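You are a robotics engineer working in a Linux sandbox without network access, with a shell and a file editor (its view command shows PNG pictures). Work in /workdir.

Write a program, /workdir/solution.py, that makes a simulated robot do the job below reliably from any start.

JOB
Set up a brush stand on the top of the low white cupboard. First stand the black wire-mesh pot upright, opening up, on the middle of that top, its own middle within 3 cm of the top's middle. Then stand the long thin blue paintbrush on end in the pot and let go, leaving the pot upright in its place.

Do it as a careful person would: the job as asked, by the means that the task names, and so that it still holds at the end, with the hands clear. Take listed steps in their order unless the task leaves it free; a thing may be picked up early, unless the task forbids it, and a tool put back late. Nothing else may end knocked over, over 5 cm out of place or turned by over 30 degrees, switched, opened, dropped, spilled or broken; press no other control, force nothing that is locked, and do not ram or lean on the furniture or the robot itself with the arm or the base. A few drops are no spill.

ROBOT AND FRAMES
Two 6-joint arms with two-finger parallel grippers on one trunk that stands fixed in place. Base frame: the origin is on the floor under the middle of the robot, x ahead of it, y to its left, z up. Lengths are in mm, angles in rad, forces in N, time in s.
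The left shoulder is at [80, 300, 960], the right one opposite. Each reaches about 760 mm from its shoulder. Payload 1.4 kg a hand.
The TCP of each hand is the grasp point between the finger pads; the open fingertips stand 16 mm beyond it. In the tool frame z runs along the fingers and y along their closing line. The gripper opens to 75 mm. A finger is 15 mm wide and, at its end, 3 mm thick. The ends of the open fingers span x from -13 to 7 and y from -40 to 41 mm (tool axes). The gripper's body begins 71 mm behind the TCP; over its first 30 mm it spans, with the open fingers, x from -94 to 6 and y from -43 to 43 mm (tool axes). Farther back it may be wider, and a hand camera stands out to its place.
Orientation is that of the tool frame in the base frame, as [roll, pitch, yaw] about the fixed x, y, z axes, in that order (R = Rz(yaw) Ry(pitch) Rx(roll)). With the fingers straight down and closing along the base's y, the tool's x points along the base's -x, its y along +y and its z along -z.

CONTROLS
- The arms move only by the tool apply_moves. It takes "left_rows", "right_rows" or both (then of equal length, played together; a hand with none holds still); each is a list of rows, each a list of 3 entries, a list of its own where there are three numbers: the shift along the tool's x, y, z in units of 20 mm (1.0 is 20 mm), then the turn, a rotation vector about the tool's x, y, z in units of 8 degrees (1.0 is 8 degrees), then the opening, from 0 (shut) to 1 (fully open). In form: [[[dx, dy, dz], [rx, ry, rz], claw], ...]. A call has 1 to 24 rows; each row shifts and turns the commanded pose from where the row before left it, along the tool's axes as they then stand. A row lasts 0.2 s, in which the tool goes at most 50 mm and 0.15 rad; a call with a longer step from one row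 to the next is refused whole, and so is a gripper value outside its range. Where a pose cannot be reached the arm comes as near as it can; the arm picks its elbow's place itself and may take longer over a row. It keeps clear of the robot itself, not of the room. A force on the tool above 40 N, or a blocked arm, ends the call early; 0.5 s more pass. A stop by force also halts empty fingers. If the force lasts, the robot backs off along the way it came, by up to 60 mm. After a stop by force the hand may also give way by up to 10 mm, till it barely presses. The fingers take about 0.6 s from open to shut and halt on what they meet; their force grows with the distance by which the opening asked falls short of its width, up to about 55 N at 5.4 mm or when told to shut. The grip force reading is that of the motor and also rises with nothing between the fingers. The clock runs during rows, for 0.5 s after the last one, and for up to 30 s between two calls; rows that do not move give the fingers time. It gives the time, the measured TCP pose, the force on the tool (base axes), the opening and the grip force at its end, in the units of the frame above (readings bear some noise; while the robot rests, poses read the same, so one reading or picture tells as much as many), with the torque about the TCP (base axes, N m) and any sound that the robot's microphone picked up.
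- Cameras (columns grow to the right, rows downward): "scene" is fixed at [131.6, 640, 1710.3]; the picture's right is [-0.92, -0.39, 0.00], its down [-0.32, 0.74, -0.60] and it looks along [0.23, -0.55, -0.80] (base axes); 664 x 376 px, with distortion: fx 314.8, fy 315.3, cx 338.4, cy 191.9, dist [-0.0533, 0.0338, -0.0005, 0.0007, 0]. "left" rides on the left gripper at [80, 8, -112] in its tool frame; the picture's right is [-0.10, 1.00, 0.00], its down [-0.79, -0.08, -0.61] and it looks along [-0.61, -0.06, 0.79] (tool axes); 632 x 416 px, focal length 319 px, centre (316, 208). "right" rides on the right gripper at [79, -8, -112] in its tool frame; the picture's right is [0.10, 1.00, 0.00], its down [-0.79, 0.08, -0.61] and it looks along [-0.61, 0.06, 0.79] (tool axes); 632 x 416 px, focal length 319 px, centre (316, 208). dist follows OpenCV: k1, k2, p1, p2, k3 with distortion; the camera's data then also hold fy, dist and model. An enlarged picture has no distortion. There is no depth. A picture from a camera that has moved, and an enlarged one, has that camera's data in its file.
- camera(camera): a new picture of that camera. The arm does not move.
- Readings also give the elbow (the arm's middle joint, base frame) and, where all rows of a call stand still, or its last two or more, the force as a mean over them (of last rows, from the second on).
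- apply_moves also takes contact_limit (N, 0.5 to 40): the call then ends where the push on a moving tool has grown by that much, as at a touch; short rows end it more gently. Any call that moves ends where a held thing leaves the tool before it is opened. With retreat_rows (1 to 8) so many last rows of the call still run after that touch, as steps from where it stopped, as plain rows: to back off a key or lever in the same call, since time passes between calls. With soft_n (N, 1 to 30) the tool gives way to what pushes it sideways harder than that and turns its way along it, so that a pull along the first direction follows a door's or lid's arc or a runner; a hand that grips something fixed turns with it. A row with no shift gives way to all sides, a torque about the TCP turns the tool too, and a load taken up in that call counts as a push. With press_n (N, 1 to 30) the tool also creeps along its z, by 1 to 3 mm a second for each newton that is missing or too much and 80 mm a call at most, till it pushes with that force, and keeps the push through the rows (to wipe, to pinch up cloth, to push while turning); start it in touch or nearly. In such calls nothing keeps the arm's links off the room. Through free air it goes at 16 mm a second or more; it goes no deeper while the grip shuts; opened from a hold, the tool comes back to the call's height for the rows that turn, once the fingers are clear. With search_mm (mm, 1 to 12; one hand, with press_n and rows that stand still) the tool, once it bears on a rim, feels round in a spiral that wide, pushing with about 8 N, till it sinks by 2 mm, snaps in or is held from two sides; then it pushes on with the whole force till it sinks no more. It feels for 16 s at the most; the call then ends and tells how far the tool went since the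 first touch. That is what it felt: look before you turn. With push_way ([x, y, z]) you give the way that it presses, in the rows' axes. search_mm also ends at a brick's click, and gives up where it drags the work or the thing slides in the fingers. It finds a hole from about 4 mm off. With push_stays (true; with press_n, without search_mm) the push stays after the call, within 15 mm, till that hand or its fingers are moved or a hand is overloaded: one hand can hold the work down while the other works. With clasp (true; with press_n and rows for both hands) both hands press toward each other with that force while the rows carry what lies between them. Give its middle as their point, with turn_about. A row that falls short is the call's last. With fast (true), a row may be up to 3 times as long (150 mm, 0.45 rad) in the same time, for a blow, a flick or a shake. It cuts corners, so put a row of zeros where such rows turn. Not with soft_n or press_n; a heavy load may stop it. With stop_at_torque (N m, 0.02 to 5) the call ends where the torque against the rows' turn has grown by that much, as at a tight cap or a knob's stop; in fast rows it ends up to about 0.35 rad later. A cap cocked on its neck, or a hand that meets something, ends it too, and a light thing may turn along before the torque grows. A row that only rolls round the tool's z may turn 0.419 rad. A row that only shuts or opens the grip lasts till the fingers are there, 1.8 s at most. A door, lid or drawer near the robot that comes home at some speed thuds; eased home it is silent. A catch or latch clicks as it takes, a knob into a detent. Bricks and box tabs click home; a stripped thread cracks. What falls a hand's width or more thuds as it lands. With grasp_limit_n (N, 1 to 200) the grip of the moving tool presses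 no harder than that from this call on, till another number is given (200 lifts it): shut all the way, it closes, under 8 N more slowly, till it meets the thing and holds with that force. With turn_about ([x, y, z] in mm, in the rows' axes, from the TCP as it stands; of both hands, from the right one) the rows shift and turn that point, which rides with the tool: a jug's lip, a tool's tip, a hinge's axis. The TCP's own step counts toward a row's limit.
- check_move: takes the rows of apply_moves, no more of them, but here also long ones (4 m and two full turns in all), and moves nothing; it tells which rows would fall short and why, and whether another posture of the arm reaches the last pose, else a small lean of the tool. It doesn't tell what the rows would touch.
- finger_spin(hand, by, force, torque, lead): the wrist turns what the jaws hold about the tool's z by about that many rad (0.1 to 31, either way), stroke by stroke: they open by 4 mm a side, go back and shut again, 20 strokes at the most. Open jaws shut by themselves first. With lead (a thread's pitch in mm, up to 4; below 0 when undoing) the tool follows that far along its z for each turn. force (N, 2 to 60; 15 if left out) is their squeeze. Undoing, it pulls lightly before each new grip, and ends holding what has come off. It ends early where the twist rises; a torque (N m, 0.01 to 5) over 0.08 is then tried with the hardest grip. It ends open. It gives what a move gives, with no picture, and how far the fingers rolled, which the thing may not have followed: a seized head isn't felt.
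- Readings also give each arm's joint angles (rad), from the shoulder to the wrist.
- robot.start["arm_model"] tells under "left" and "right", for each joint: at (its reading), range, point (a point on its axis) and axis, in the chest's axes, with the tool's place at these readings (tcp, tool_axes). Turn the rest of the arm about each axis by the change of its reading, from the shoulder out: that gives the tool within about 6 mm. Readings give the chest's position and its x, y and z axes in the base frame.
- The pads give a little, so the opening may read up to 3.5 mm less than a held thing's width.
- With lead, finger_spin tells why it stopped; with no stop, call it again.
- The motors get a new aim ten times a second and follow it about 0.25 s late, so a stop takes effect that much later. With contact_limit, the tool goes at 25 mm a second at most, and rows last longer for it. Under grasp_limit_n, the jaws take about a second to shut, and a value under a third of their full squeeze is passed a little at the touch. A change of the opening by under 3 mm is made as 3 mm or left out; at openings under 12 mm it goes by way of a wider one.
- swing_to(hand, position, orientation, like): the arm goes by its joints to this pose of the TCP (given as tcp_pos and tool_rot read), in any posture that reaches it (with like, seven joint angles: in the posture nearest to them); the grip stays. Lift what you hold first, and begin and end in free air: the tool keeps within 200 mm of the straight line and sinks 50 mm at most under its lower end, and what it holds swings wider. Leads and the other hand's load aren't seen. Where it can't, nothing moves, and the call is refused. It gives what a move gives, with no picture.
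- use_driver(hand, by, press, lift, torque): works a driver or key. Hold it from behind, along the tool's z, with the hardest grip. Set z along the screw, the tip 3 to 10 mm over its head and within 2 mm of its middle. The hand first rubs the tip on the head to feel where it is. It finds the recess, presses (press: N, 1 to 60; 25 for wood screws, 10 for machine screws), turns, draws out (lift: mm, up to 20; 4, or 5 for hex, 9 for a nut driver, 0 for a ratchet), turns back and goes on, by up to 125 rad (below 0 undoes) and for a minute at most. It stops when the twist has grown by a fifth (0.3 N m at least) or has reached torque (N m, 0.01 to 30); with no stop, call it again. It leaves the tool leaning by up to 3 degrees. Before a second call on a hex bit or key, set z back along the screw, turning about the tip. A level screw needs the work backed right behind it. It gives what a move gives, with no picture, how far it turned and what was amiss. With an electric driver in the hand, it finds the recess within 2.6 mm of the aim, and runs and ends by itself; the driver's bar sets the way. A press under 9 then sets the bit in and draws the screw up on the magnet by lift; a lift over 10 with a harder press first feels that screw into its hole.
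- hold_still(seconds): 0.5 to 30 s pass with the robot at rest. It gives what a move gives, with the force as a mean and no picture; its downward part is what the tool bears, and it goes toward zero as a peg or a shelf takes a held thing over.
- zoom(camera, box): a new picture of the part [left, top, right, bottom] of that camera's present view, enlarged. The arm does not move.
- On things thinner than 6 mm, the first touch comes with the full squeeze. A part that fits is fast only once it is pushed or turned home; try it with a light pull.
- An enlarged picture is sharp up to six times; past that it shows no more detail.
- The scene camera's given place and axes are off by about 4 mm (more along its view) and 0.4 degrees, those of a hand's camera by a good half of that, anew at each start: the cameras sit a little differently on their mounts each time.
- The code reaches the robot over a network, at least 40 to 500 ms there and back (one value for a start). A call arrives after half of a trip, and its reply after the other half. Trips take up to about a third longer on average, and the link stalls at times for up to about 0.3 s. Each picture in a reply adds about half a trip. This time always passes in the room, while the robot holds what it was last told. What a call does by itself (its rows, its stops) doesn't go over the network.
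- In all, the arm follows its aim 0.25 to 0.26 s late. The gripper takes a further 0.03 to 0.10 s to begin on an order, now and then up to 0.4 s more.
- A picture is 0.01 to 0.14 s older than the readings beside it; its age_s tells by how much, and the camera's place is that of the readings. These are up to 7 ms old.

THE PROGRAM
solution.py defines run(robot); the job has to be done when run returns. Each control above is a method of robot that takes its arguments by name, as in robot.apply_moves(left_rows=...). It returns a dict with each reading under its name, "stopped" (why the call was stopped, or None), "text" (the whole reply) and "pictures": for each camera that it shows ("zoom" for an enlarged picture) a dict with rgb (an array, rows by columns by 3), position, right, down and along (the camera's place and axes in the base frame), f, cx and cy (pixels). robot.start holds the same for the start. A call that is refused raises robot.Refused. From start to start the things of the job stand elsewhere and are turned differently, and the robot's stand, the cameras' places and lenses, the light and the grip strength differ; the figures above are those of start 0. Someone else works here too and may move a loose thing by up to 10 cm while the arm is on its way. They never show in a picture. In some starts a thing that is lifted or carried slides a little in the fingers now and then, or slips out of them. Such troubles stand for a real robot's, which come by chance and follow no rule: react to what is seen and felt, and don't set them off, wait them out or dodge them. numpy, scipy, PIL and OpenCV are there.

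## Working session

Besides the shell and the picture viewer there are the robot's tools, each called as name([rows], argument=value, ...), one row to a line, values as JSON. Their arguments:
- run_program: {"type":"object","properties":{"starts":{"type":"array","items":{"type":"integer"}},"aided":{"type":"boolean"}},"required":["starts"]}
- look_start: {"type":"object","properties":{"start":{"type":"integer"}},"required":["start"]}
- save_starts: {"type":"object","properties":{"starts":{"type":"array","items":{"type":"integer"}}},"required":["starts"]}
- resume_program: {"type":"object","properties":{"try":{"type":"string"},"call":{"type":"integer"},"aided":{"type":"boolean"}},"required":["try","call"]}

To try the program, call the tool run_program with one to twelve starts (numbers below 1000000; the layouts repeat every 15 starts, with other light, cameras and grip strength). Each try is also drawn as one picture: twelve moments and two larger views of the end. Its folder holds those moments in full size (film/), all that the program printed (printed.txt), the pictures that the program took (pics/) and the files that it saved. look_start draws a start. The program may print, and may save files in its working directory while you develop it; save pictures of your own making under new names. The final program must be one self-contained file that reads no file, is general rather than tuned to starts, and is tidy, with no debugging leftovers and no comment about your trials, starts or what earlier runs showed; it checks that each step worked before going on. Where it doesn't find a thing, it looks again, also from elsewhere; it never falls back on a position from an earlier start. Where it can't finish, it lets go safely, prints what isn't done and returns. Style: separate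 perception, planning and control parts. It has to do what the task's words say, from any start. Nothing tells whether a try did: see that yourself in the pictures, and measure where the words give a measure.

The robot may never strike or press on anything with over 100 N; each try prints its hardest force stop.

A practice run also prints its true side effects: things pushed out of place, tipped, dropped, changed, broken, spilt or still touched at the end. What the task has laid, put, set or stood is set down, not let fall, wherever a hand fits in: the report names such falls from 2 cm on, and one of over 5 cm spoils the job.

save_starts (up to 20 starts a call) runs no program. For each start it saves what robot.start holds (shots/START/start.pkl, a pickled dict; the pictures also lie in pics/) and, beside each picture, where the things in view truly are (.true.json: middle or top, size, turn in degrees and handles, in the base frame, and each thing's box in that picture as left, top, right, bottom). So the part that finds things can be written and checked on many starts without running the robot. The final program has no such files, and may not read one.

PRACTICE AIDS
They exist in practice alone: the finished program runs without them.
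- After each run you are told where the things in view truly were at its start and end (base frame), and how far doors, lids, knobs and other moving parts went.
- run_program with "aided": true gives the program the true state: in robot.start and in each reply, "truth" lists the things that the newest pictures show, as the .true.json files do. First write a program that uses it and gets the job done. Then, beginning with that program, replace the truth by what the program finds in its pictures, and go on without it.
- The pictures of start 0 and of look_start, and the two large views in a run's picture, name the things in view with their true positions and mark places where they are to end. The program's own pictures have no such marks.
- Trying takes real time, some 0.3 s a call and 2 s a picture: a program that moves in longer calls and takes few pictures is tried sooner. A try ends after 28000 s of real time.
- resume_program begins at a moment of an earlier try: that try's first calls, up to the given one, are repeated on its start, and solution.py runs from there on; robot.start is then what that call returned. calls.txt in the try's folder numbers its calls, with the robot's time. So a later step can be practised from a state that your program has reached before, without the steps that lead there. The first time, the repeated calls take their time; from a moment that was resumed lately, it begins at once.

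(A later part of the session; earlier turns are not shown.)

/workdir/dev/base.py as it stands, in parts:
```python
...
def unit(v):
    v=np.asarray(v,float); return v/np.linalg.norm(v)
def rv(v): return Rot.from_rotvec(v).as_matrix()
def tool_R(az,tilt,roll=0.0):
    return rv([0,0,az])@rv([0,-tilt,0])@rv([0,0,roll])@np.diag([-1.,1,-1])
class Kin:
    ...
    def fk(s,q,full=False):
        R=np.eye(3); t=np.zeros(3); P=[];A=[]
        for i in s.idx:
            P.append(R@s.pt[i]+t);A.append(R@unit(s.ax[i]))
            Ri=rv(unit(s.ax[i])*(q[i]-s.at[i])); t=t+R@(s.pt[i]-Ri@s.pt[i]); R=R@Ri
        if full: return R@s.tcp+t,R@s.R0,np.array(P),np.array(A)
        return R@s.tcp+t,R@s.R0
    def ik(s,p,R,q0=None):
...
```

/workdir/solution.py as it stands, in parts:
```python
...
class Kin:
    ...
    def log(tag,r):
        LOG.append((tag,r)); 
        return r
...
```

View /workdir/runs/003_start13/film.png

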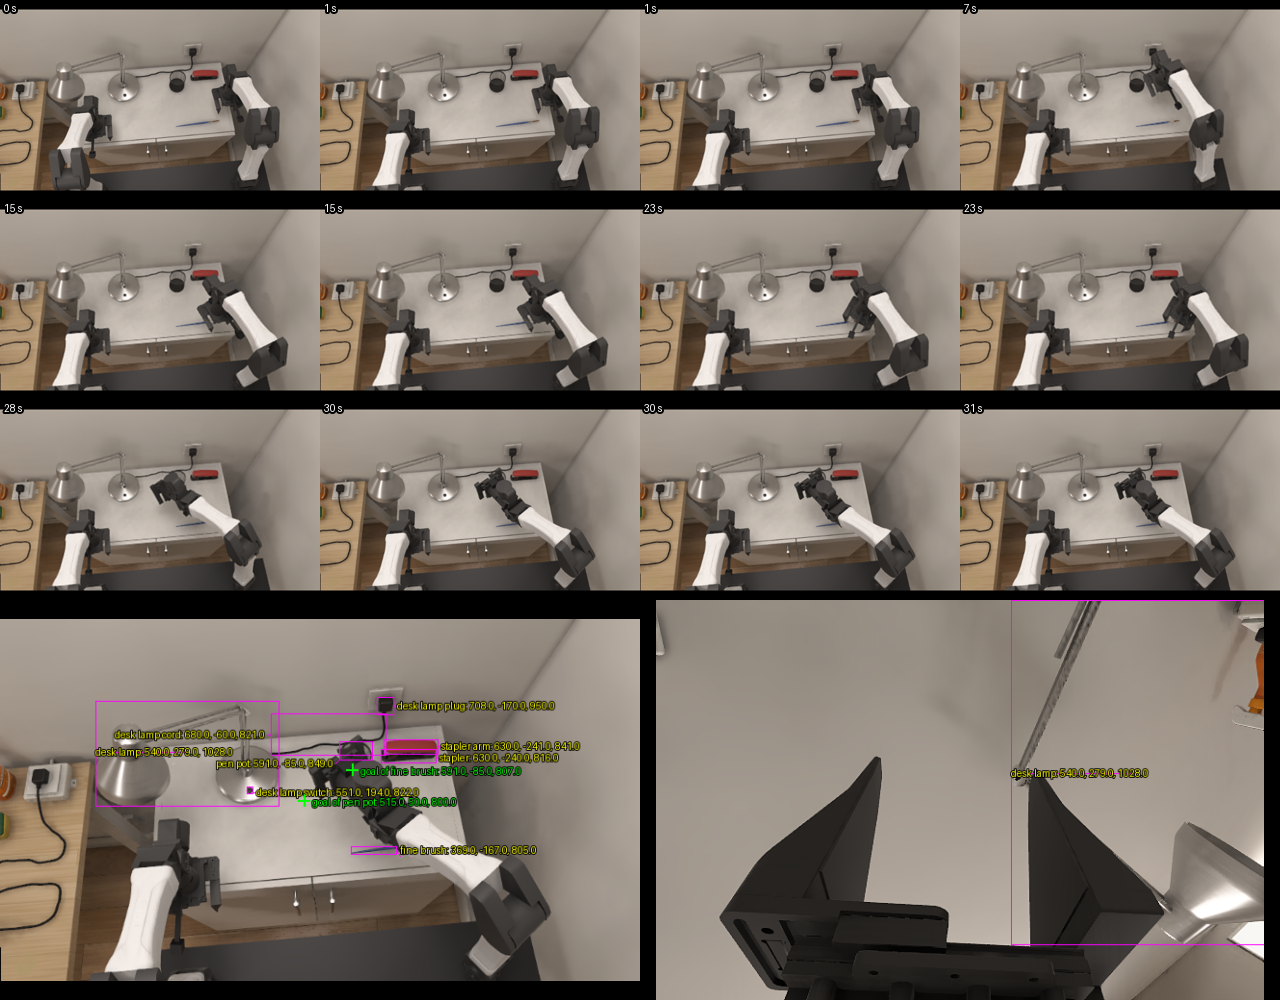

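```bash
cd /workdir; cat > dev/mont.py <<'E'
import sys,cv2,numpy as np
def mont(ims,cols,out,labels=None,scale=1):
    ims=[cv2.imread(i) if isinstance(i,str) else i for i in ims]
    H=max(i.shape[0] for i in ims);W=max(i.shape[1] for i in ims)
    rows=-(-len(ims)//cols); M=np.zeros((rows*H,cols*W,3),np.uint8)
    for k,i in enumerate(ims):
        i=i.copy()
        if labels: cv2.putText(i,labels[k],(4,16),0,0.5,(0,255,255),1)
        M[k//cols*H:k//cols*H+i.shape[0],k%cols*W:k%cols*W+i.shape[1]]=i
    if scale!=1: M=cv2.resize(M,None,fx=scale,fy=scale,interpolation=cv2.INTER_AREA if scale<1 else cv2.INTER_CUBIC)
    cv2.imwrite(out,M)
if __name__=='__main__':
    f=sys.argv[4:]; mont(f,int(sys.argv[1]),sys.argv[3],[x.split('/')[-3][-12:]+'/'+x.split('/')[-1][:-4] if x.count('/')>1 else x for x in f],float(sys.argv[2]))
E
P=runs/003_start13/pics; python3 dev/mont.py 3 1 /tmp/a.png $P/003_zoom.png $P/004_zoom.png $P/017_zoom.png $P/007_right.png $P/012_right.png $P/016_right.png $P/022_right.png $P/029_right.png $P/032_right.png
```

```text
(no output)
```

View /tmp/a.png

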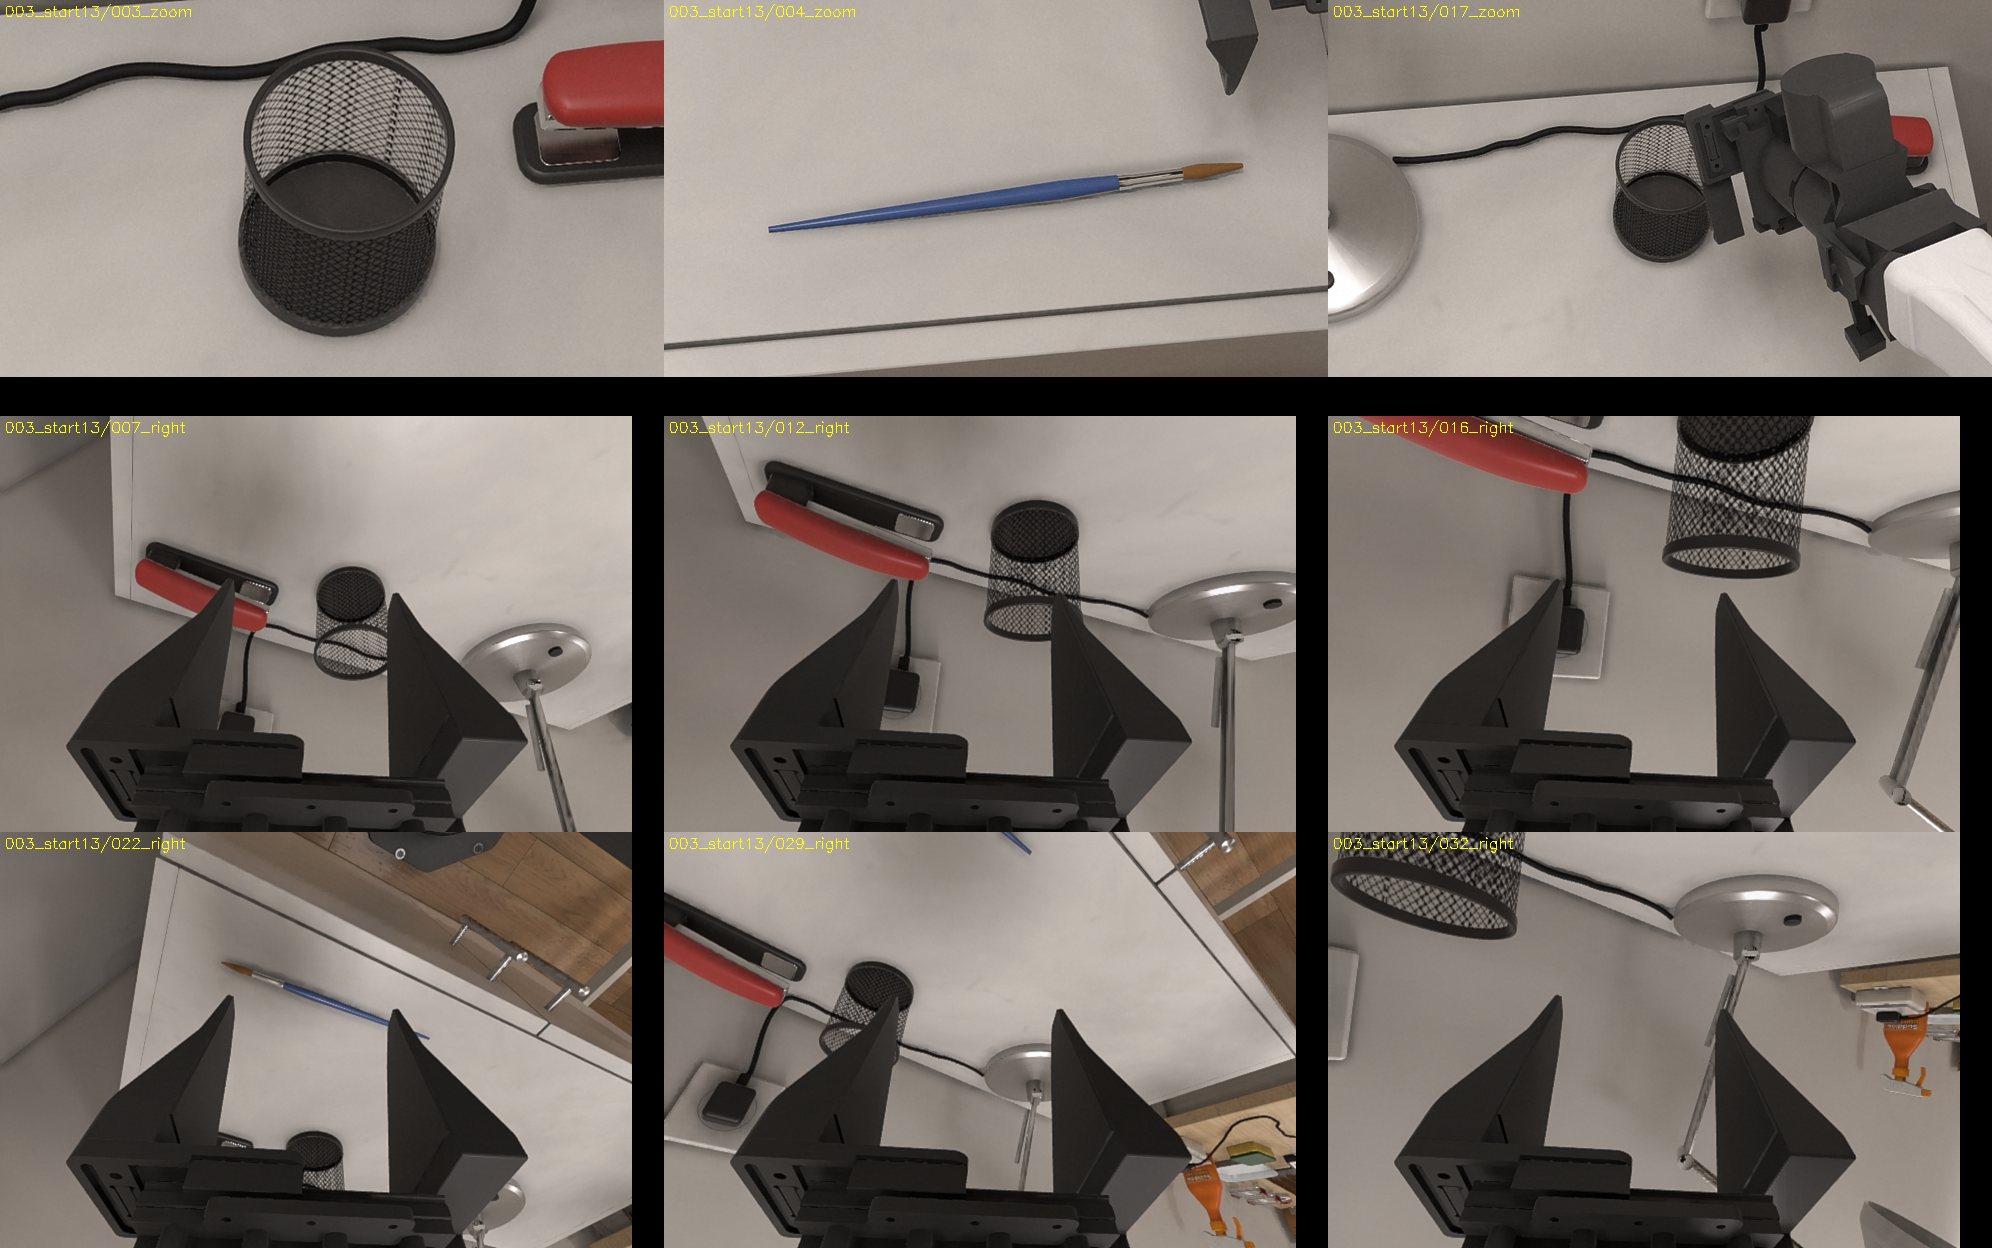

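```bash
cd /workdir; cat > dev/ortho.py <<'E'
import sys,json; sys.path.insert(0,'/workdir/dev')
from base import *
from mont import mont
def proj(c,P):
    d=np.asarray(P,float)-c['position']; z=d@np.array(c['along']); x=d@np.array(c['right'])/z; y=d@np.array(c['down'])/z
    if 'dist' in c:
        k1,k2,p1,p2,k3=c['dist']; r=x*x+y*y; g=1+k1*r+k2*r*r+k3*r**3
        x,y=x*g+2*p1*x*y+p2*(r+2*x*x),y*g+p1*(r+2*y*y)+2*p2*x*y
    return np.stack([x*c['f']+c['cx'],y*c.get('fy',c['f'])+c['cy']],-1)
def truth(s):
    seen={}
    for c in ['scene','left','right']:
        for t in json.load(open(f'/workdir/shots/{s}/pics/000_{c}.true.json'))['things']: seen.setdefault(t['name'],t)
    return seen
def goal(s):
    st=truth(s)['stapler']['centre']; return np.array([st[0]-115,st[1]+290,800.])
if __name__=='__main__':
  ims=[]
  for s in range(15):
    c=pickle.load(open(f'shots/{s}/start.pkl','rb'))['pictures']['scene']; g=goal(s)
    X,Y=np.meshgrid(np.arange(280,-280,-1.6),np.arange(500,-500,-1.6),indexing='ij')
    uv=proj(c,np.stack([X+g[0],Y+g[1],0*X+800],-1)).astype(np.float32)
    im=cv2.remap(c['rgb'],uv[...,0],uv[...,1],cv2.INTER_CUBIC)[...,::-1].copy()
    for a in(-195,195):
        for b in(-395,395): cv2.drawMarker(im,(int((500-b)/1.6),int((280-a)/1.6)),(0,0,255),0,8)
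    ims.append(im)
  mont(ims,3,'/tmp/a.png',[str(i) for i in range(15)])
E
python3 dev/ortho.py
```

```text
(no output)
```

View /tmp/a.png

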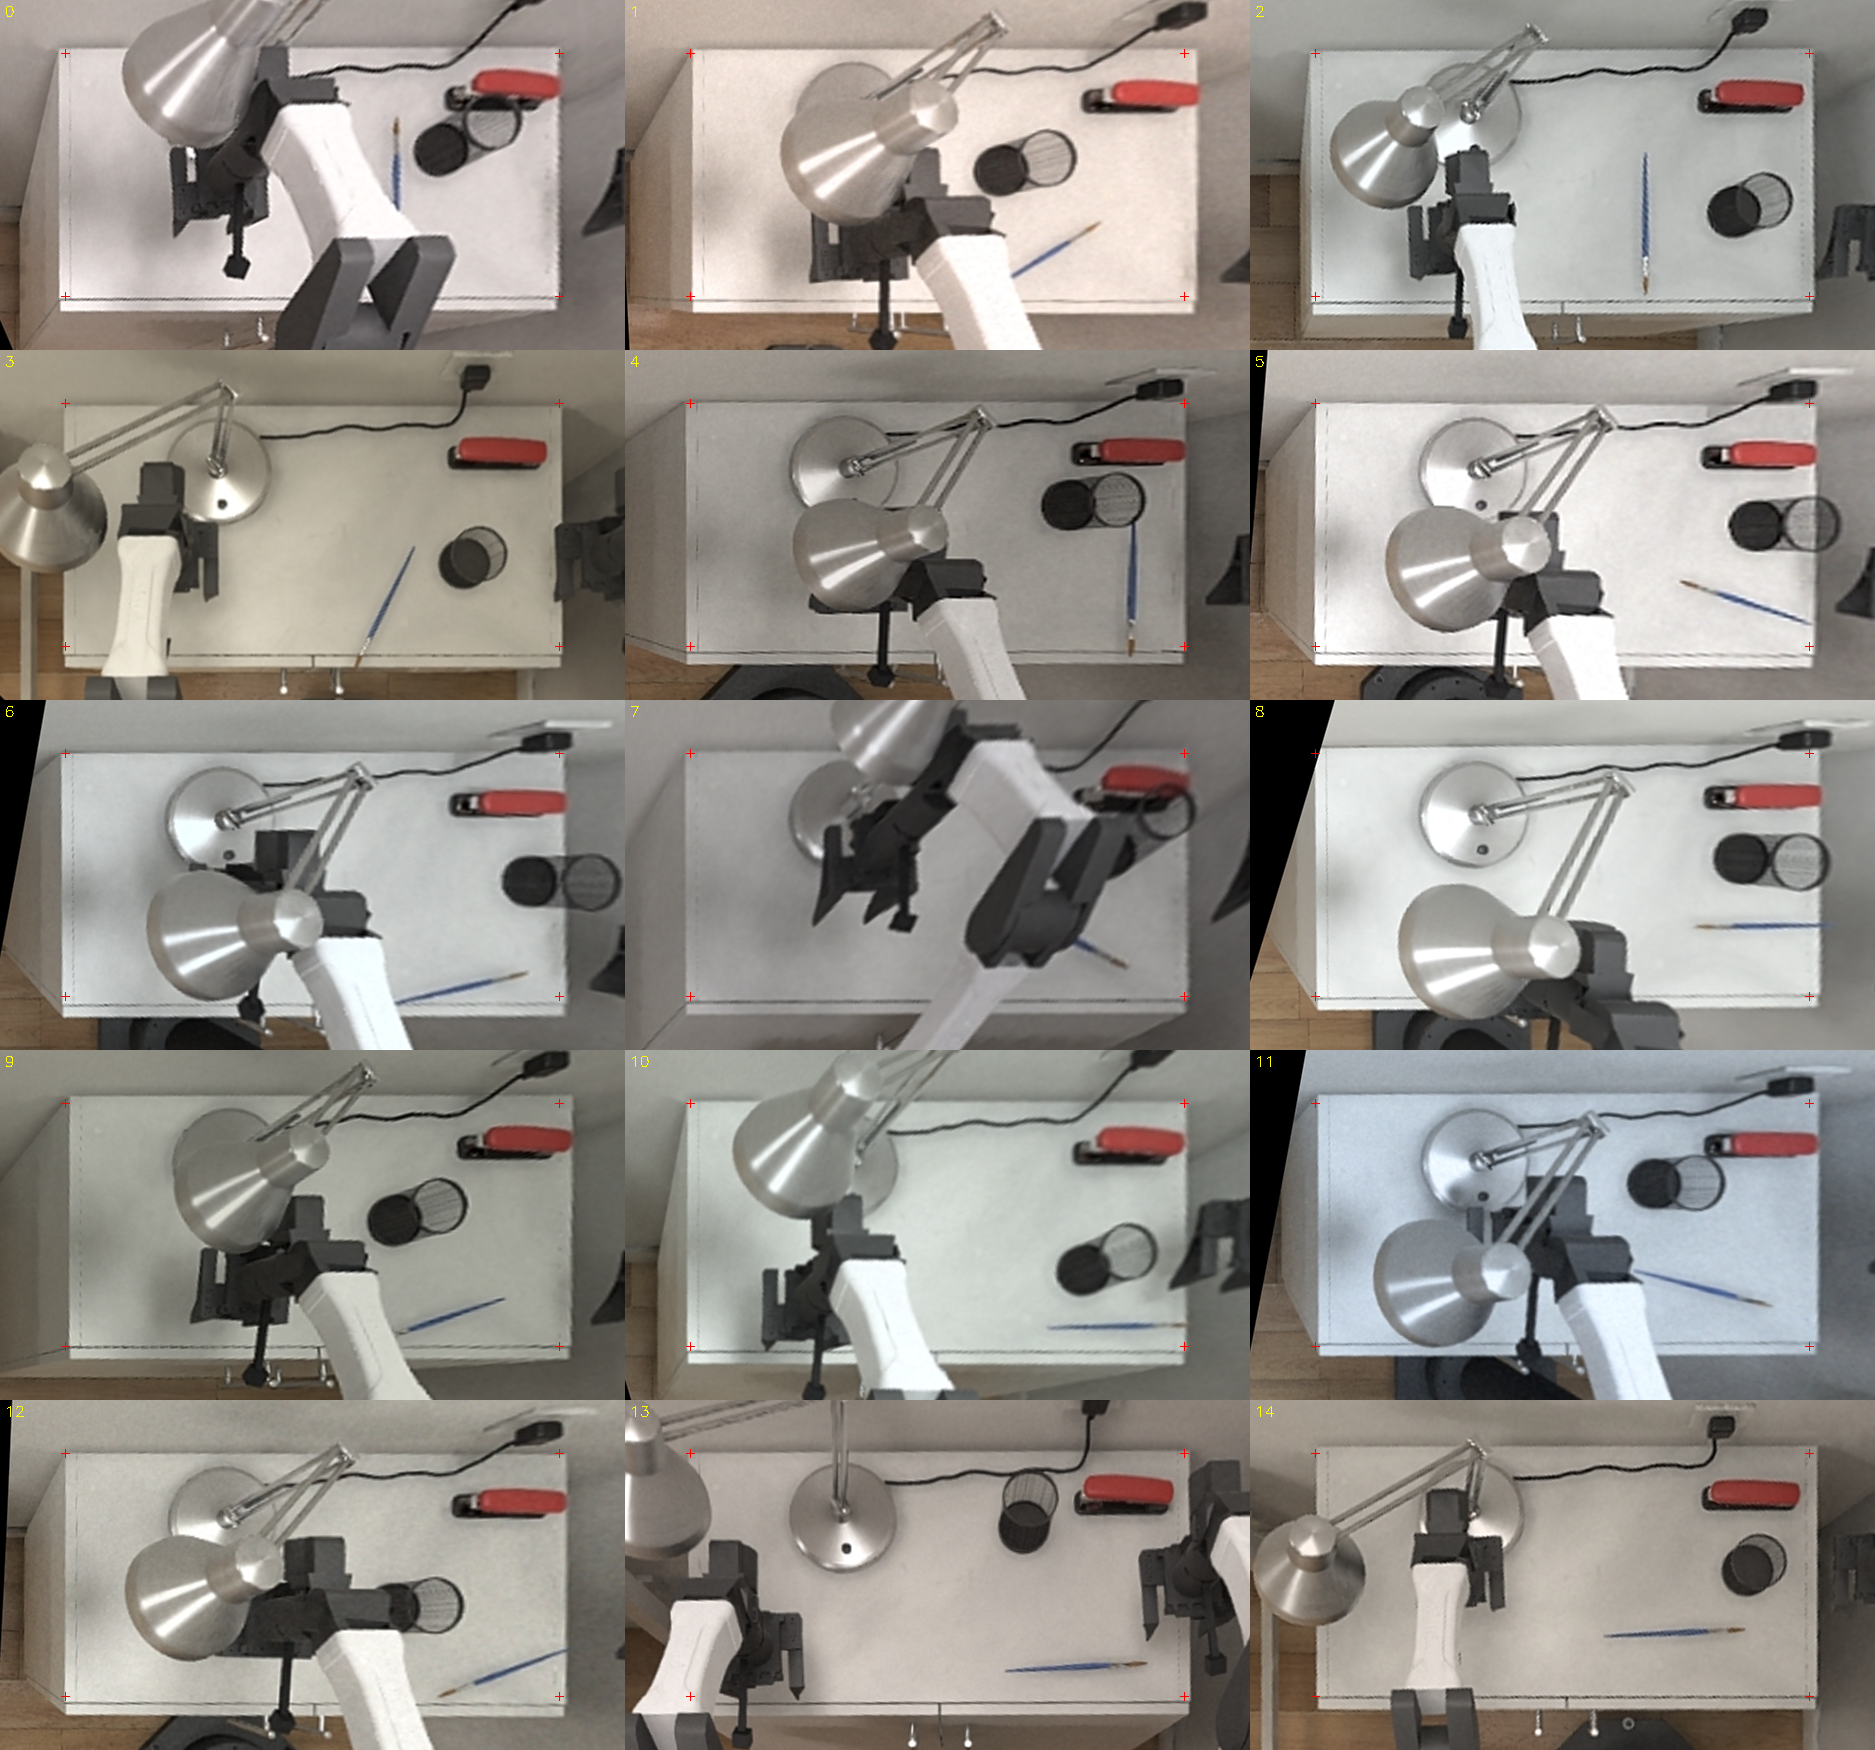

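```bash
cd /workdir; cat > dev/aided.py <<'E'
np.set_printoptions(precision=1,suppress=True,linewidth=150)
LOG=[]
UP=np.array([0,0,1.])
def pose(r,h): return np.array(r[h+'_tcp_pos']),Rot.from_euler('xyz',r[h+'_tool_rot']).as_matrix()
def hd(a): return np.array([np.cos(a),np.sin(a),0])
class Arm:
    def __init__(s,robot,hand):
        s.robot=robot;s.h=hand;s.K=Kin(robot.start,hand);s.r=robot.start;s.claw=1.0
        s.axis=s.K.pt[0]*[1,1,0]
    @property
    def pose(s): return pose(s.r,s.h)
    @property
    def q(s): return np.array(s.r[s.h+'_joint angles'])
    def az(s,p): return np.arctan2(p[1]-s.axis[1],p[0]-s.axis[0])
    def send(s,rows,**k):
        for i in range(0,len(rows),24):
            s.r=s.robot.apply_moves(**{s.h+'_rows':rows[i:i+24]},**k)
            extra=[l for l in s.r['text'].split('\n') if l.split(':')[0].replace('left_','').replace('right_','') not in ('time_s','tcp_pos','tool_rot','ft_force','torque','width','finger_force','joint angles','elbow','chest position','chest axes') and 'joints allow' not in l]
            if extra: print('   >>',extra)
            if s.r['stopped']: break
    def go(s,p,R=None,step=30,astep=0.1,joint=False,tol=None,tag='',**k):
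        p=np.array(p,float); p0,R0=s.pose
        if R is None: R=R0
        w=Rot.from_matrix(R0.T@R).as_rotvec()
        n=int(max(1,np.ceil(np.linalg.norm(p-p0)/step),np.ceil(np.linalg.norm(w)/astep)))
        if joint:
            q0,_=s.K.ik(p0,R0,s.q); q1,e=s.K.ik(p,R,s.K.at); 
            if e>1: print('IK miss',e)
            n=max(n,int(np.ceil(np.abs(q1-q0).max()/astep)))+1
            P=[s.K.fk(q0+(q1-q0)*i/n) for i in range(n+1)]
        else: P=[(p0+(p-p0)*i/n,R0@rv(w*i/n)) for i in range(n+1)]
        rows=[[list(A.T@(b-a)/20),list(np.degrees(Rot.from_matrix(A.T@B).as_rotvec())/8),s.claw] for (a,A),(b,B) in zip(P,P[1:])]
        s.send(rows,**k); a,B=s.pose
        print(s.h,tag,'t',s.r['time_s'],'to',p,'err',a-p,np.degrees(Rot.from_matrix(B@R.T).as_rotvec()),'F',s.r[s.h+'_ft_force'],'w',s.r[s.h+'_width'],s.r['stopped'] or '')
        if tol:
            for _ in range(2):
                if np.linalg.norm(s.pose[0]-p)>tol: s.go(p,R,tag=' fix')
    def grip(s,mm,n=1,**k):
        s.claw=mm/75; s.send([[[0,0,0],[0,0,0],s.claw]]*n,**k)
        print(s.h,'grip',mm,'t',s.r['time_s'],s.pose[0],'w',s.r[s.h+'_width'],'f',s.r[s.h+'_finger_force'],'F',s.r[s.h+'_ft_force'],s.r['stopped'] or '')
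def run(robot):
    try: job(robot)
    finally: pickle.dump(LOG,open('log.pkl','wb'))
def job(robot):
    st=robot.start; L=Arm(robot,'left'); Ra=Arm(robot,'right'); T={t['name']:t for t in st['truth']}
    def pic(c,tag):
        r=robot.camera(camera=c); T.update({t['name']:t for t in r['truth']})
        LOG.append(dict(tag=tag,cam=c,pic=r['pictures'][c],truth=dict(T),left=L.r,right=Ra.r))
    rad=np.radians
    L.go([240,300,940],tool_R(0,0)); L.go(L.axis+hd(rad(70))*190+UP*970,tool_R(rad(70),0),joint=True)
    pic('scene','survey')
    s=T['stapler']['centre']; g=np.array([s[0]-115,s[1]+290,800.])
    b=unit((L.axis+[0,60,0]-g)*[1,1,0]); w=g+b*200+UP*170
    L.go(L.axis+hd(0)*220+UP*960,tool_R(0,rad(15)),joint=True)
    L.go(w,tool_R(np.arctan2(-b[1],-b[0]),rad(42)),joint=True); pic('left','watch0')
    Ra.go(Ra.pose[0]*[1,1,0]+UP*965+[-10,0,0],tool_R(0,rad(10)))
    for k in range(3):
        pot=np.array(T['pen pot']['centre'])*[1,1,0]; az=Ra.az(pot)
        Ra.go(pot-hd(az)*110+UP*970,tool_R(az,rad(30)),joint=True,tag='look'); pic('right','potlook')
        if np.linalg.norm(pot[:2]-T['pen pot']['centre'][:2])>3: print('MOVED',T['pen pot']); continue
        tilt=rad(58); Ra.claw=44/75
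        pin=pot-hd(az+np.pi/2)*38
        Ra.go(pin+UP*945,tool_R(az,tilt),tol=3,tag='pre'); pic('right','potpre')
        if np.linalg.norm(pot[:2]-T['pen pot']['centre'][:2])>3: print('MOVED',T['pen pot']); continue
        break
    Ra.go(pin+UP*893,tool_R(az,tilt),step=12,tol=2.5,tag='down'); pic('right','potat')
    Ra.grip(0,grasp_limit_n=25); pic('right','potshut'); print(T['pen pot'])
    p=Ra.pose[0]; Ra.go(p+UP*30,step=10,tag='lift'); pic('right','potlift'); print(T['pen pot'])
    az=Ra.az(g); pin=g*[1,1,0]-hd(az+np.pi/2)*38
    Ra.go(pin+UP*(p[2]+30),tool_R(az,tilt),step=20,tol=3,tag='carry'); pic('right','potcarry'); pic('left','potcarry'); print(T['pen pot'])
    Ra.go(pin+UP*(p[2]-1),tool_R(az,tilt),step=6,tag='set'); pic('left','potset'); print(T['pen pot'])
    Ra.grip(36); Ra.go(Ra.pose[0]+UP*55,step=12); pic('right','potfree')
    Ra.go(g-hd(az)*130+UP*170,tool_R(az,rad(35))); pic('right','potdone'); pic('left','potdone'); print(T['pen pot'])
    for k in range(3):
        br=np.array(T['fine brush']['centre'])*[1,1,0]; yaw=rad(T['fine brush']['yaw'])
        gp=br+hd(yaw)*27; az=Ra.az(gp); roll=(yaw-az+np.pi)%(2*np.pi)-np.pi
        flip=abs(roll)>rad(112)
        if flip: roll-=np.sign(roll)*np.pi; gp=br; az=Ra.az(gp)
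        for t in (0,5,10,15,20,25,30):
            R=tool_R(az,rad(t),roll)
            if all(Ra.K.ik(gp+UP*z+hd(az)*15,R)[1]<1 for z in(815,900)): break
        print('roll',np.degrees(roll),'tilt',t,'flip',flip); Ra.claw=1
        Ra.go(gp+UP*960-hd(az)*20,tool_R(az,rad(t+10),roll),joint=True,tag='over'); pic('right','brushlook')
        Ra.claw=32/75
        Ra.go(gp+UP*860,R,tol=2.5,tag='hover'); pic('right','brushhover')
        if np.linalg.norm(br[:2]-T['fine brush']['centre'][:2])>3: print('MOVED',T['fine brush']); Ra.go(gp+UP*930); continue
        break
    Ra.go(gp+UP*835,R,step=10,tag='near')
    for i in range(9):
        Ra.go(Ra.pose[0]-UP*4,tag='step')
        if Ra.r['right_ft_force'][2]>12 or Ra.pose[0][2]<803: break
    pic('right','brushtouch')
    Ra.go(Ra.pose[0]+UP*25,tag='up')
    Ra.go(Ra.pose[0]-UP*40,step=4,contact_limit=6,tag='touch')
    Ra.grip(0,grasp_limit_n=25); pic('right','brushshut')
    Ra.go(Ra.pose[0]+UP*60,step=12,tag='lift'); pic('right','brushlift'); print(T['fine brush'])
    pot=np.array(T['pen pot']['centre'])*[1,1,0]
    if flip:
        Ra.go(Ra.pose[0]-UP*58,step=8); Ra.grip(30); Ra.go(Ra.pose[0]+UP*100); return
    az=Ra.az(pot); lean=rad(25); R=tool_R(az,np.pi/2-lean); h=R[:,0]; 
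    Ra.go(Ra.axis+hd(Ra.az(Ra.pose[0]))*400+UP*980,tool_R(Ra.az(Ra.pose[0]),rad(25),roll/2),joint=True)
    tip=pot+UP*935
    Ra.go(tip-h*140-R[:,2]*11-hd(az)*90,R,joint=True)
    Ra.go(tip-h*140-R[:,2]*11,R,tol=3,tag='above'); pic('left','above'); pic('right','above'); pic('scene','above'); print(T['fine brush'])
    tip=pot+UP*870-hd(az)*5
    Ra.go(tip-h*140-R[:,2]*11,R,step=10,tag='mid'); pic('left','mid'); print(T['fine brush'])
    tip=pot+UP*812-hd(az)*20
    Ra.go(tip-h*140-R[:,2]*11,R,step=8,tag='in'); pic('left','in'); pic('right','in'); print(T['fine brush'])
    Ra.grip(40); Ra.go(Ra.pose[0]-R[:,2]*90,step=15); pic('left','end'); pic('right','end'); pic('scene','end'); print(T['fine brush'],T['pen pot'])
E
cat dev/base.py dev/aided.py > solution.py
```

```text
(no output)
```

run_program(starts=[9], aided=true)

```text
start 9: the program ran to its end; ended at 78 s after 71 calls; force stops 0; side effects: none; picture: runs/004_start9/film.png
truly, at the start (base frame, mm): pen pot middle [564.0, -14.0, 849.0], turned 115.0 degrees; fine brush middle [406.0, -85.0, 805.0], turned 108.0 degrees; desk lamp switch middle [601.0, 244.0, 822.0], slid to -0.0 (shut 0.0, open 2.0); desk lamp middle [590.0, 329.0, 1028.0], turned -140.0 degrees; stapler arm middle [680.0, -191.0, 841.0], turned to -0.0 degrees (shut 0.0, open 9.0); stapler middle [680.0, -190.0, 816.0], turned -90.0 degrees; desk lamp plug middle [758.0, -120.0, 950.0], turned -90.0 degrees; left craft cupboard door middle [354.0, 299.0, 441.0], turned to 0.0 degrees (shut 0.0, open 108.0); desk lamp cord middle [730.0, -10.0, 821.0]
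truly, at the end (base frame, mm): pen pot middle [563.0, 92.0, 849.0], turned 136.0 degrees; craft cupboard top top [565.0, 100.0, 800.0], turned -90.0 degrees; fine brush middle [585.0, 111.0, 897.0], turned 43.0 degrees; desk lamp switch middle [601.0, 244.0, 822.0], slid to -0.0 (shut 0.0, open 2.0); desk lamp middle [590.0, 329.0, 1028.0], turned -140.0 degrees; desk lamp cord middle [730.0, -10.0, 821.0]; desk lamp plug middle [758.0, -120.0, 950.0], turned -90.0 degrees; stapler arm middle [680.0, -191.0, 841.0], turned to -0.0 degrees (shut 0.0, open 9.0); stapler middle [680.0, -190.0, 816.0], turned -90.0 degrees
truly, parts that move: desk lamp switch slides from 0 (shut) to 2 (open) mm: -0 at the start, -0 to -0 on the way, -0 at the end; stapler arm turns from 0 (shut) to 9 (open) degrees: -0 at the start, -0 to -0 on the way, -0 at the end; left craft cupboard door turns from 0 (shut) to 108 (open) degrees: 0 at the start, 0 to 0 on the way, 0 at the end; right craft cupboard door turns from 0 (shut) to 108 (open) degrees: 0 at the start, 0 to 0 on the way, 0 at the end
0.04, -0.09]', 'right_mean force: [-0.8, -0.46, -0.03]']
right grip 0 t 57.1 [399.7 -57.5 818. ] w 8.0 f 37.7 F [-1.5, -1.2, -0.3] 
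right lift t 59.0 to [399.7 -57.5 878. ] err [-2.3 -2.5 -8.4] [-0.7  0.9 -0. ] F [0.5, 2.1, -2.9] w 8.0 
{'name': 'fine brush', 'centre': [405.0, -87.0, 856.0], 'size': [225.0, 9.0, 10.0], 'yaw': 108.0, 'tilt': 2, 'foot_top_z': [850.0, 862.0]}
right  t 61.8 to [385.9 -68.2 980. ] err [-0.1  1.8  4.5] [ 0.7 -0.5  0.3] F [2.4, 3.5, 0.6] w 8.0 
right  t 64.7 to [ 530.8   66.9 1066.5] err [-1.7 -3.4  6.6] [-0.1 -0.7 -0.1] F [2.1, 3.5, 2.9] w 8.0 
   >> ['right hand out of reach, approached as far as the arm can: row 4 (row 4: the arm is stretched; short by 19.0 mm and 0.0 rad)']
right above t 66.4 to [ 601.8  122.2 1066.5] err [-12.  -11.1   6.1] [ 0.2 -0.8 -0.1] F [-6.6, -4.1, -2.1] w 8.0 
   >> ['right hand out of reach, approached as far as the arm can: row 1 (row 1: the arm is stretched; short by 15.0 mm and 0.017 rad)']
right  fix t 67.3 to [ 601.8  122.2 1066.5] err [-11.1 -10.    3.7] [ 0.2 -0.6  0.1] F [-4.0, -2.5, -0.7] w 8.0 
   >> ['right hand out of reach, approached as far as the arm can: row 1 (row 1: the arm is stretched; short by 16.0 mm and 0.017 rad)']
right  fix t 68.2 to [ 601.8  122.2 1066.5] err [-11.1 -10.    3.7] [ 0.2 -0.8  0. ] F [-3.3, -2.8, -0.6] w 8.0 
{'name': 'fine brush', 'centre': [590.0, 109.0, 1035.0], 'size': [225.0, 9.0, 10.0], 'yaw': 41.0, 'tilt': 64, 'foot_top_z': [931.0, 1138.0]}
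right mid t 71.0 to [ 597.9  119.2 1001.5] err [ 0.4 -0.3 -9.9] [-0.5  1.1 -0.3] F [11.0, 10.0, 2.9] w 8.0 
{'name': 'fine brush', 'centre': [596.0, 115.0, 954.0], 'size': [225.0, 9.0, 10.0], 'yaw': 39.0, 'tilt': 62, 'foot_top_z': [852.0, 1056.0]}
right in t 73.4 to [586.  110.  943.5] err [ 0.7  1.  -0.8] [ 0.1  0.3 -0.1] F [9.4, 8.7, 1.7] w 8.0 
{'name': 'fine brush', 'centre': [586.0, 107.0, 906.0], 'size': [225.0, 9.0, 10.0], 'yaw': 40.0, 'tilt': 63, 'foot_top_z': [804.0, 1009.0]}
   >> ['left_mean force: [0.07, 0.19, -0.21]', 'right_mean force: [-1.38, -1.06, -0.38]']
right grip 40 t 75.3 [586.  111.9 942. ] w 40.0 f 0.1 F [-1.0, -1.6, -0.5] 
right  t 77.2 to [521.7  61.8 980. ] err [-0.5 -0.5 -2. ] [-0.1  0.2 -0. ] F [7.3, 6.4, 1.0] w 40.0 
{'name': 'fine brush', 'centre': [585.0, 111.0, 897.0], 'size': [225.0, 9.0, 10.0], 'yaw': 43.0, 'tilt': 54, 'foot_top_z': [803.0, 990.0]} {'name': 'pen pot', 'centre': [563.0, 92.0, 849.0], 'size': [80.0, 80.0, 98.0], 'yaw': 136.0, 'tilt': 0, 'foot_top_z': [800.0, 898.0]}
```

```bash
cd /workdir; cut -c1-220 runs/004_start9/printed.txt | head -70; cat > dev/showlog.py <<'E'
import sys,pickle; sys.path.insert(0,'/workdir/dev')
from mont import mont
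L=pickle.load(open(sys.argv[1]+'/log.pkl','rb'))
if len(sys.argv)>4: L=[l for l in L if any(t in l['cam']+':'+l['tag'] for t in sys.argv[4:])]
mont([l['pic']['rgb'][...,::-1] for l in L],int(sys.argv[2]),'/tmp/a.png',[l['cam']+':'+l['tag'] for l in L],float(sys.argv[3]))
E
python3 dev/showlog.py runs/004_start9 5 0.6
```

```text
left  t 1.9 to [240. 300. 940.] err [ 2.5  0.7 -0.1] [ 0.2 -0.5 -0.4] F [3.4, -0.6, 0.9] w 75.0 
left  t 5.3 to [125.  478.4 970. ] err [-4.6 -3.3 -1. ] [-0.1  0.5  0.5] F [0.1, -2.7, -1.7] w 75.0 
left  t 9.1 to [280.  299.9 960. ] err [0.8 1.3 3.3] [-0.4  0.2 -0.1] F [4.3, 1.5, 2.4] w 75.0 
left  t 11.3 to [387.2 191.5 970. ] err [0.7 0.7 0.3] [ 0.2 -0.4  0.5] F [2.3, -0.4, 1.1] w 75.0 
right  t 12.8 to [ 387.2 -303.2  965. ] err [-0.3 -0.6 -5.4] [-0.1  0.6 -0.3] F [2.2, 1.4, -0.7] w 75.0 
right look t 15.5 to [468.3 -68.3 970. ] err [-1.5 -3.8  7. ] [-0.  -0.4  0. ] F [0.9, 1.2, 0.8] w 75.0 
right pre t 17.6 to [582.8 -47.  945. ] err [-0.6  6.3  9. ] [ 0.3 -0.7  0.1] F [4.1, 2.7, 1.9] w 44.0 
right  fix t 18.4 to [582.8 -47.  945. ] err [ 1.2  0.1 -0.1] [ 0.1 -0.3 -0.2] F [0.1, 0.5, 2.3] w 44.0 
right down t 20.4 to [582.8 -47.  893. ] err [ 0.3  0.1 -0.4] [-0.1 -0.1  0. ] F [1.2, 1.0, 3.2] w 44.0 
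   >> ['left_mean force: [0.41, 0.24, 1.33]', 'right_mean force: [-0.82, -0.16, 1.35]']
right grip 0 t 23.3 [583.5 -46.4 893.8] w 8.8 f 31.7 F [0.9, 0.0, 1.4] 
{'name': 'pen pot', 'centre': [561.0, -20.0, 849.0], 'size': [80.0, 80.0, 98.0], 'yaw': 126.0, 'tilt': 1, 'foot_top_z': [800.0, 899.0]}
right lift t 24.8 to [583.5 -46.4 923.8] err [ -6.2  -3.  -28.1] [-1.3  2.8 -0. ] F [-1.1, -0.2, -4.3] w 8.6 
{'name': 'pen pot', 'centre': [553.0, -24.0, 851.0], 'size': [80.0, 80.0, 98.0], 'yaw': 126.0, 'tilt': 3, 'foot_top_z': [799.0, 903.0]}
right carry t 27.1 to [588.6  70.2 923.8] err [ 1.2 -3.1 14.5] [-0.1 -0.7 -0. ] F [-7.9, -7.1, -2.6] w 8.6 
right  fix t 28.0 to [588.6  70.2 923.8] err [ 2.  -1.2  3.4] [-0.  -0.1 -0.1] F [-1.0, -1.3, 0.8] w 8.6 
right  fix t 28.9 to [588.6  70.2 923.8] err [0.5 0.6 0.6] [ 0.1 -0.3  0. ] F [5.5, 2.3, 1.1] w 8.6 
{'name': 'pen pot', 'centre': [565.0, 90.0, 878.0], 'size': [80.0, 80.0, 98.0], 'yaw': 134.0, 'tilt': 0, 'foot_top_z': [828.0, 927.0]}
right set t 31.3 to [588.6  70.2 892.8] err [-0.6  1.7  3.4] [-0.  -0.1  0.1] F [3.1, 2.2, 0.9] w 8.6 
{'name': 'pen pot', 'centre': [563.0, 91.0, 849.0], 'size': [80.0, 80.0, 98.0], 'yaw': 134.0, 'tilt': 0, 'foot_top_z': [800.0, 899.0]}
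   >> ['left_mean force: [0.22, 0.14, 0.89]', 'right_mean force: [-0.67, -0.61, 1.27]']
right grip 36 t 32.6 [589.   72.4 897. ] w 35.8 f 0.1 F [0.3, -0.3, 0.7] 
right  t 34.3 to [589.   72.4 952. ] err [  1.3   0.7 -16.7] [-0.4  0.6  0. ] F [-1.1, -1.8, -2.9] w 35.8 
right  t 36.2 to [463.1  19.3 970. ] err [2.  1.1 3.4] [ 0.6 -0.4  0.4] F [8.4, 5.2, 1.9] w 35.8 
{'name': 'pen pot', 'centre': [563.0, 92.0, 849.0], 'size': [80.0, 80.0, 98.0], 'yaw': 136.0, 'tilt': 0, 'foot_top_z': [800.0, 898.0]}
roll 72.50782208794666 tilt 0 flip False
right over t 40.2 to [381.4 -70.9 960. ] err [-1.3  3.   5.2] [ 0.4 -0.  -0.9] F [5.7, 3.6, 0.9] w 74.6 
right hover t 42.0 to [397.7 -59.3 860. ] err [-3.5 -3.7  5.6] [-0.3 -0.7  0.4] F [-7.9, -5.2, -0.2] w 46.8 
right  fix t 42.9 to [397.7 -59.3 860. ] err [-0.6  0.4 -1.5] [0.  0.3 0.3] F [-5.6, -5.3, 0.1] w 31.8 
right near t 44.5 to [397.7 -59.3 835. ] err [3.2 3.4 3.5] [ 0.4 -0.3  0.1] F [3.2, 3.2, 1.2] w 31.8 
right step t 45.4 to [400.9 -55.9 834.5] err [0.6 0.2 0.7] [ 0.1 -0.1 -0. ] F [1.0, 0.4, 2.3] w 31.8 
right step t 46.2 to [401.5 -55.7 831.2] err [-0.3 -0.1  0.3] [-0.   0.1  0. ] F [0.3, 0.6, 1.7] w 31.8 
right step t 47.1 to [401.2 -55.8 827.5] err [0.6 0.  0. ] [-0.1 -0.  -0. ] F [-0.5, -0.2, 1.2] w 31.8 
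right step t 48.0 to [401.8 -55.8 823.5] err [-0.3  0.   0.9] [0.1 0.  0. ] F [-0.4, -0.4, 0.9] w 31.8 
right step t 48.8 to [401.5 -55.8 820.4] err [ 0.   0.1 -1.6] [-0.1 -0.  -0. ] F [-0.2, -0.1, 3.1] w 31.8 
right step t 49.7 to [401.5 -55.7 814.8] err [-0.2  0.2  2.6] [0. 0. 0.] F [-0.1, -0.6, 3.2] w 31.7 
right step t 50.6 to [401.3 -55.5 813.4] err [ 0.2 -0.2  3.8] [ 0.  -0.1 -0.1] F [-1.2, -1.1, 5.0] w 31.7 
right step t 51.4 to [401.5 -55.7 813.2] err [0.1 0.  3.8] [0. 0. 0.] F [-1.6, -0.5, 5.7] w 31.7 
right step t 52.3 to [401.6 -55.7 813. ] err [0.2 0.1 3.9] [0. 0. 0.] F [-1.6, 0.3, 7.5] w 31.6 
right up t 53.5 to [401.8 -55.6 841.9] err [ -5.   -3.8 -21.8] [-1.   1.2 -0. ] F [-3.5, -1.3, -1.5] w 31.8 
   >> ["stopped in row 4 (right hand): the force on the tool changed by as much as was asked; the commanded pose now lies on the row's line, as far along as the tool got"]
right touch t 55.0 to [396.8 -59.4 780.1] err [ 4.4  3.4 38.1] [ 0.8 -0.9  0. ] F [-1.3, 0.4, 0.6] w 31.8 stopped in row 4 (right hand): the force on the tool changed by as much as was asked; the commanded pose now lies 
   >> ['left_mean force: [0.06, 0.04, -0.09]', 'right_mean force: [-0.8, -0.46, -0.03]']
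right grip 0 t 57.1 [399.7 -57.5 818. ] w 8.0 f 37.7 F [-1.5, -1.2, -0.3] 
right lift t 59.0 to [399.7 -57.5 878. ] err [-2.3 -2.5 -8.4] [-0.7  0.9 -0. ] F [0.5, 2.1, -2.9] w 8.0 
{'name': 'fine brush', 'centre': [405.0, -87.0, 856.0], 'size': [225.0, 9.0, 10.0], 'yaw': 108.0, 'tilt': 2, 'foot_top_z': [850.0, 862.0]}
right  t 61.8 to [385.9 -68.2 980. ] err [-0.1  1.8  4.5] [ 0.7 -0.5  0.3] F [2.4, 3.5, 0.6] w 8.0 
right  t 64.7 to [ 530.8   66.9 1066.5] err [-1.7 -3.4  6.6] [-0.1 -0.7 -0.1] F [2.1, 3.5, 2.9] w 8.0 
   >> ['right hand out of reach, approached as far as the arm can: row 4 (row 4: the arm is stretched; short by 19.0 mm and 0.0 rad)']
right above t 66.4 to [ 601.8  122.2 1066.5] err [-12.  -11.1   6.1] [ 0.2 -0.8 -0.1] F [-6.6, -4.1, -2.1] w 8.0 
   >> ['right hand out of reach, approached as far as the arm can: row 1 (row 1: the arm is stretched; short by 15.0 mm and 0.017 rad)']
right  fix t 67.3 to [ 601.8  122.2 1066.5] err [-11.1 -10.    3.7] [ 0.2 -0.6  0.1] F [-4.0, -2.5, -0.7] w 8.0 
   >> ['right hand out of reach, approached as far as the arm can: row 1 (row 1: the arm is stretched; short by 16.0 mm and 0.017 rad)']
right  fix t 68.2 to [ 601.8  122.2 1066.5] err [-11.1 -10.    3.7] [ 0.2 -0.8  0. ] F [-3.3, -2.8, -0.6] w 8.0 
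{'name': 'fine brush', 'centre': [590.0, 109.0, 1035.0], 'size': [225.0, 9.0, 10.0], 'yaw': 41.0, 'tilt': 64, 'foot_top_z': [931.0, 1138.0]}
right mid t 71.0 to [ 597.9  119.2 1001.5] err [ 0.4 -0.3 -9.9] [-0.5  1.1 -0.3] F [11.0, 10.0, 2.9] w 8.0 
{'name': 'fine brush', 'centre': [596.0, 115.0, 954.0], 'size': [225.0, 9.0, 10.0], 'yaw': 39.0, 'tilt': 62, 'foot_top_z': [852.0, 1056.0]}
right in t 73.4 to [586.  110.  943.5] err [ 0.7  1.  -0.8] [ 0.1  0.3 -0.1] F [9.4, 8.7, 1.7] w 8.0 
{'name': 'fine brush', 'centre': [586.0, 107.0, 906.0], 'size': [225.0, 9.0, 10.0], 'yaw': 40.0, 'tilt': 63, 'foot_top_z': [804.0, 1009.0]}
   >> ['left_mean force: [0.07, 0.19, -0.21]', 'right_mean force: [-1.38, -1.06, -0.38]']
right grip 40 t 75.3 [586.  111.9 942. ] w 40.0 f 0.1 F [-1.0, -1.6, -0.5] 
right  t 77.2 to [521.7  61.8 980. ] err [-0.5 -0.5 -2. ] [-0.1  0.2 -0. ] F [7.3, 6.4, 1.0] w 40.0 
{'name': 'fine brush', 'centre': [585.0, 111.0, 897.0], 'size': [225.0, 9.0, 10.0], 'yaw': 43.0, 'tilt': 54, 'foot_top_z': [803.0, 990.0]} {'name': 'pen pot', 'centre': [563.0, 92.0, 849.0], 'size': [80.0, 80.0, 98.0], '
```

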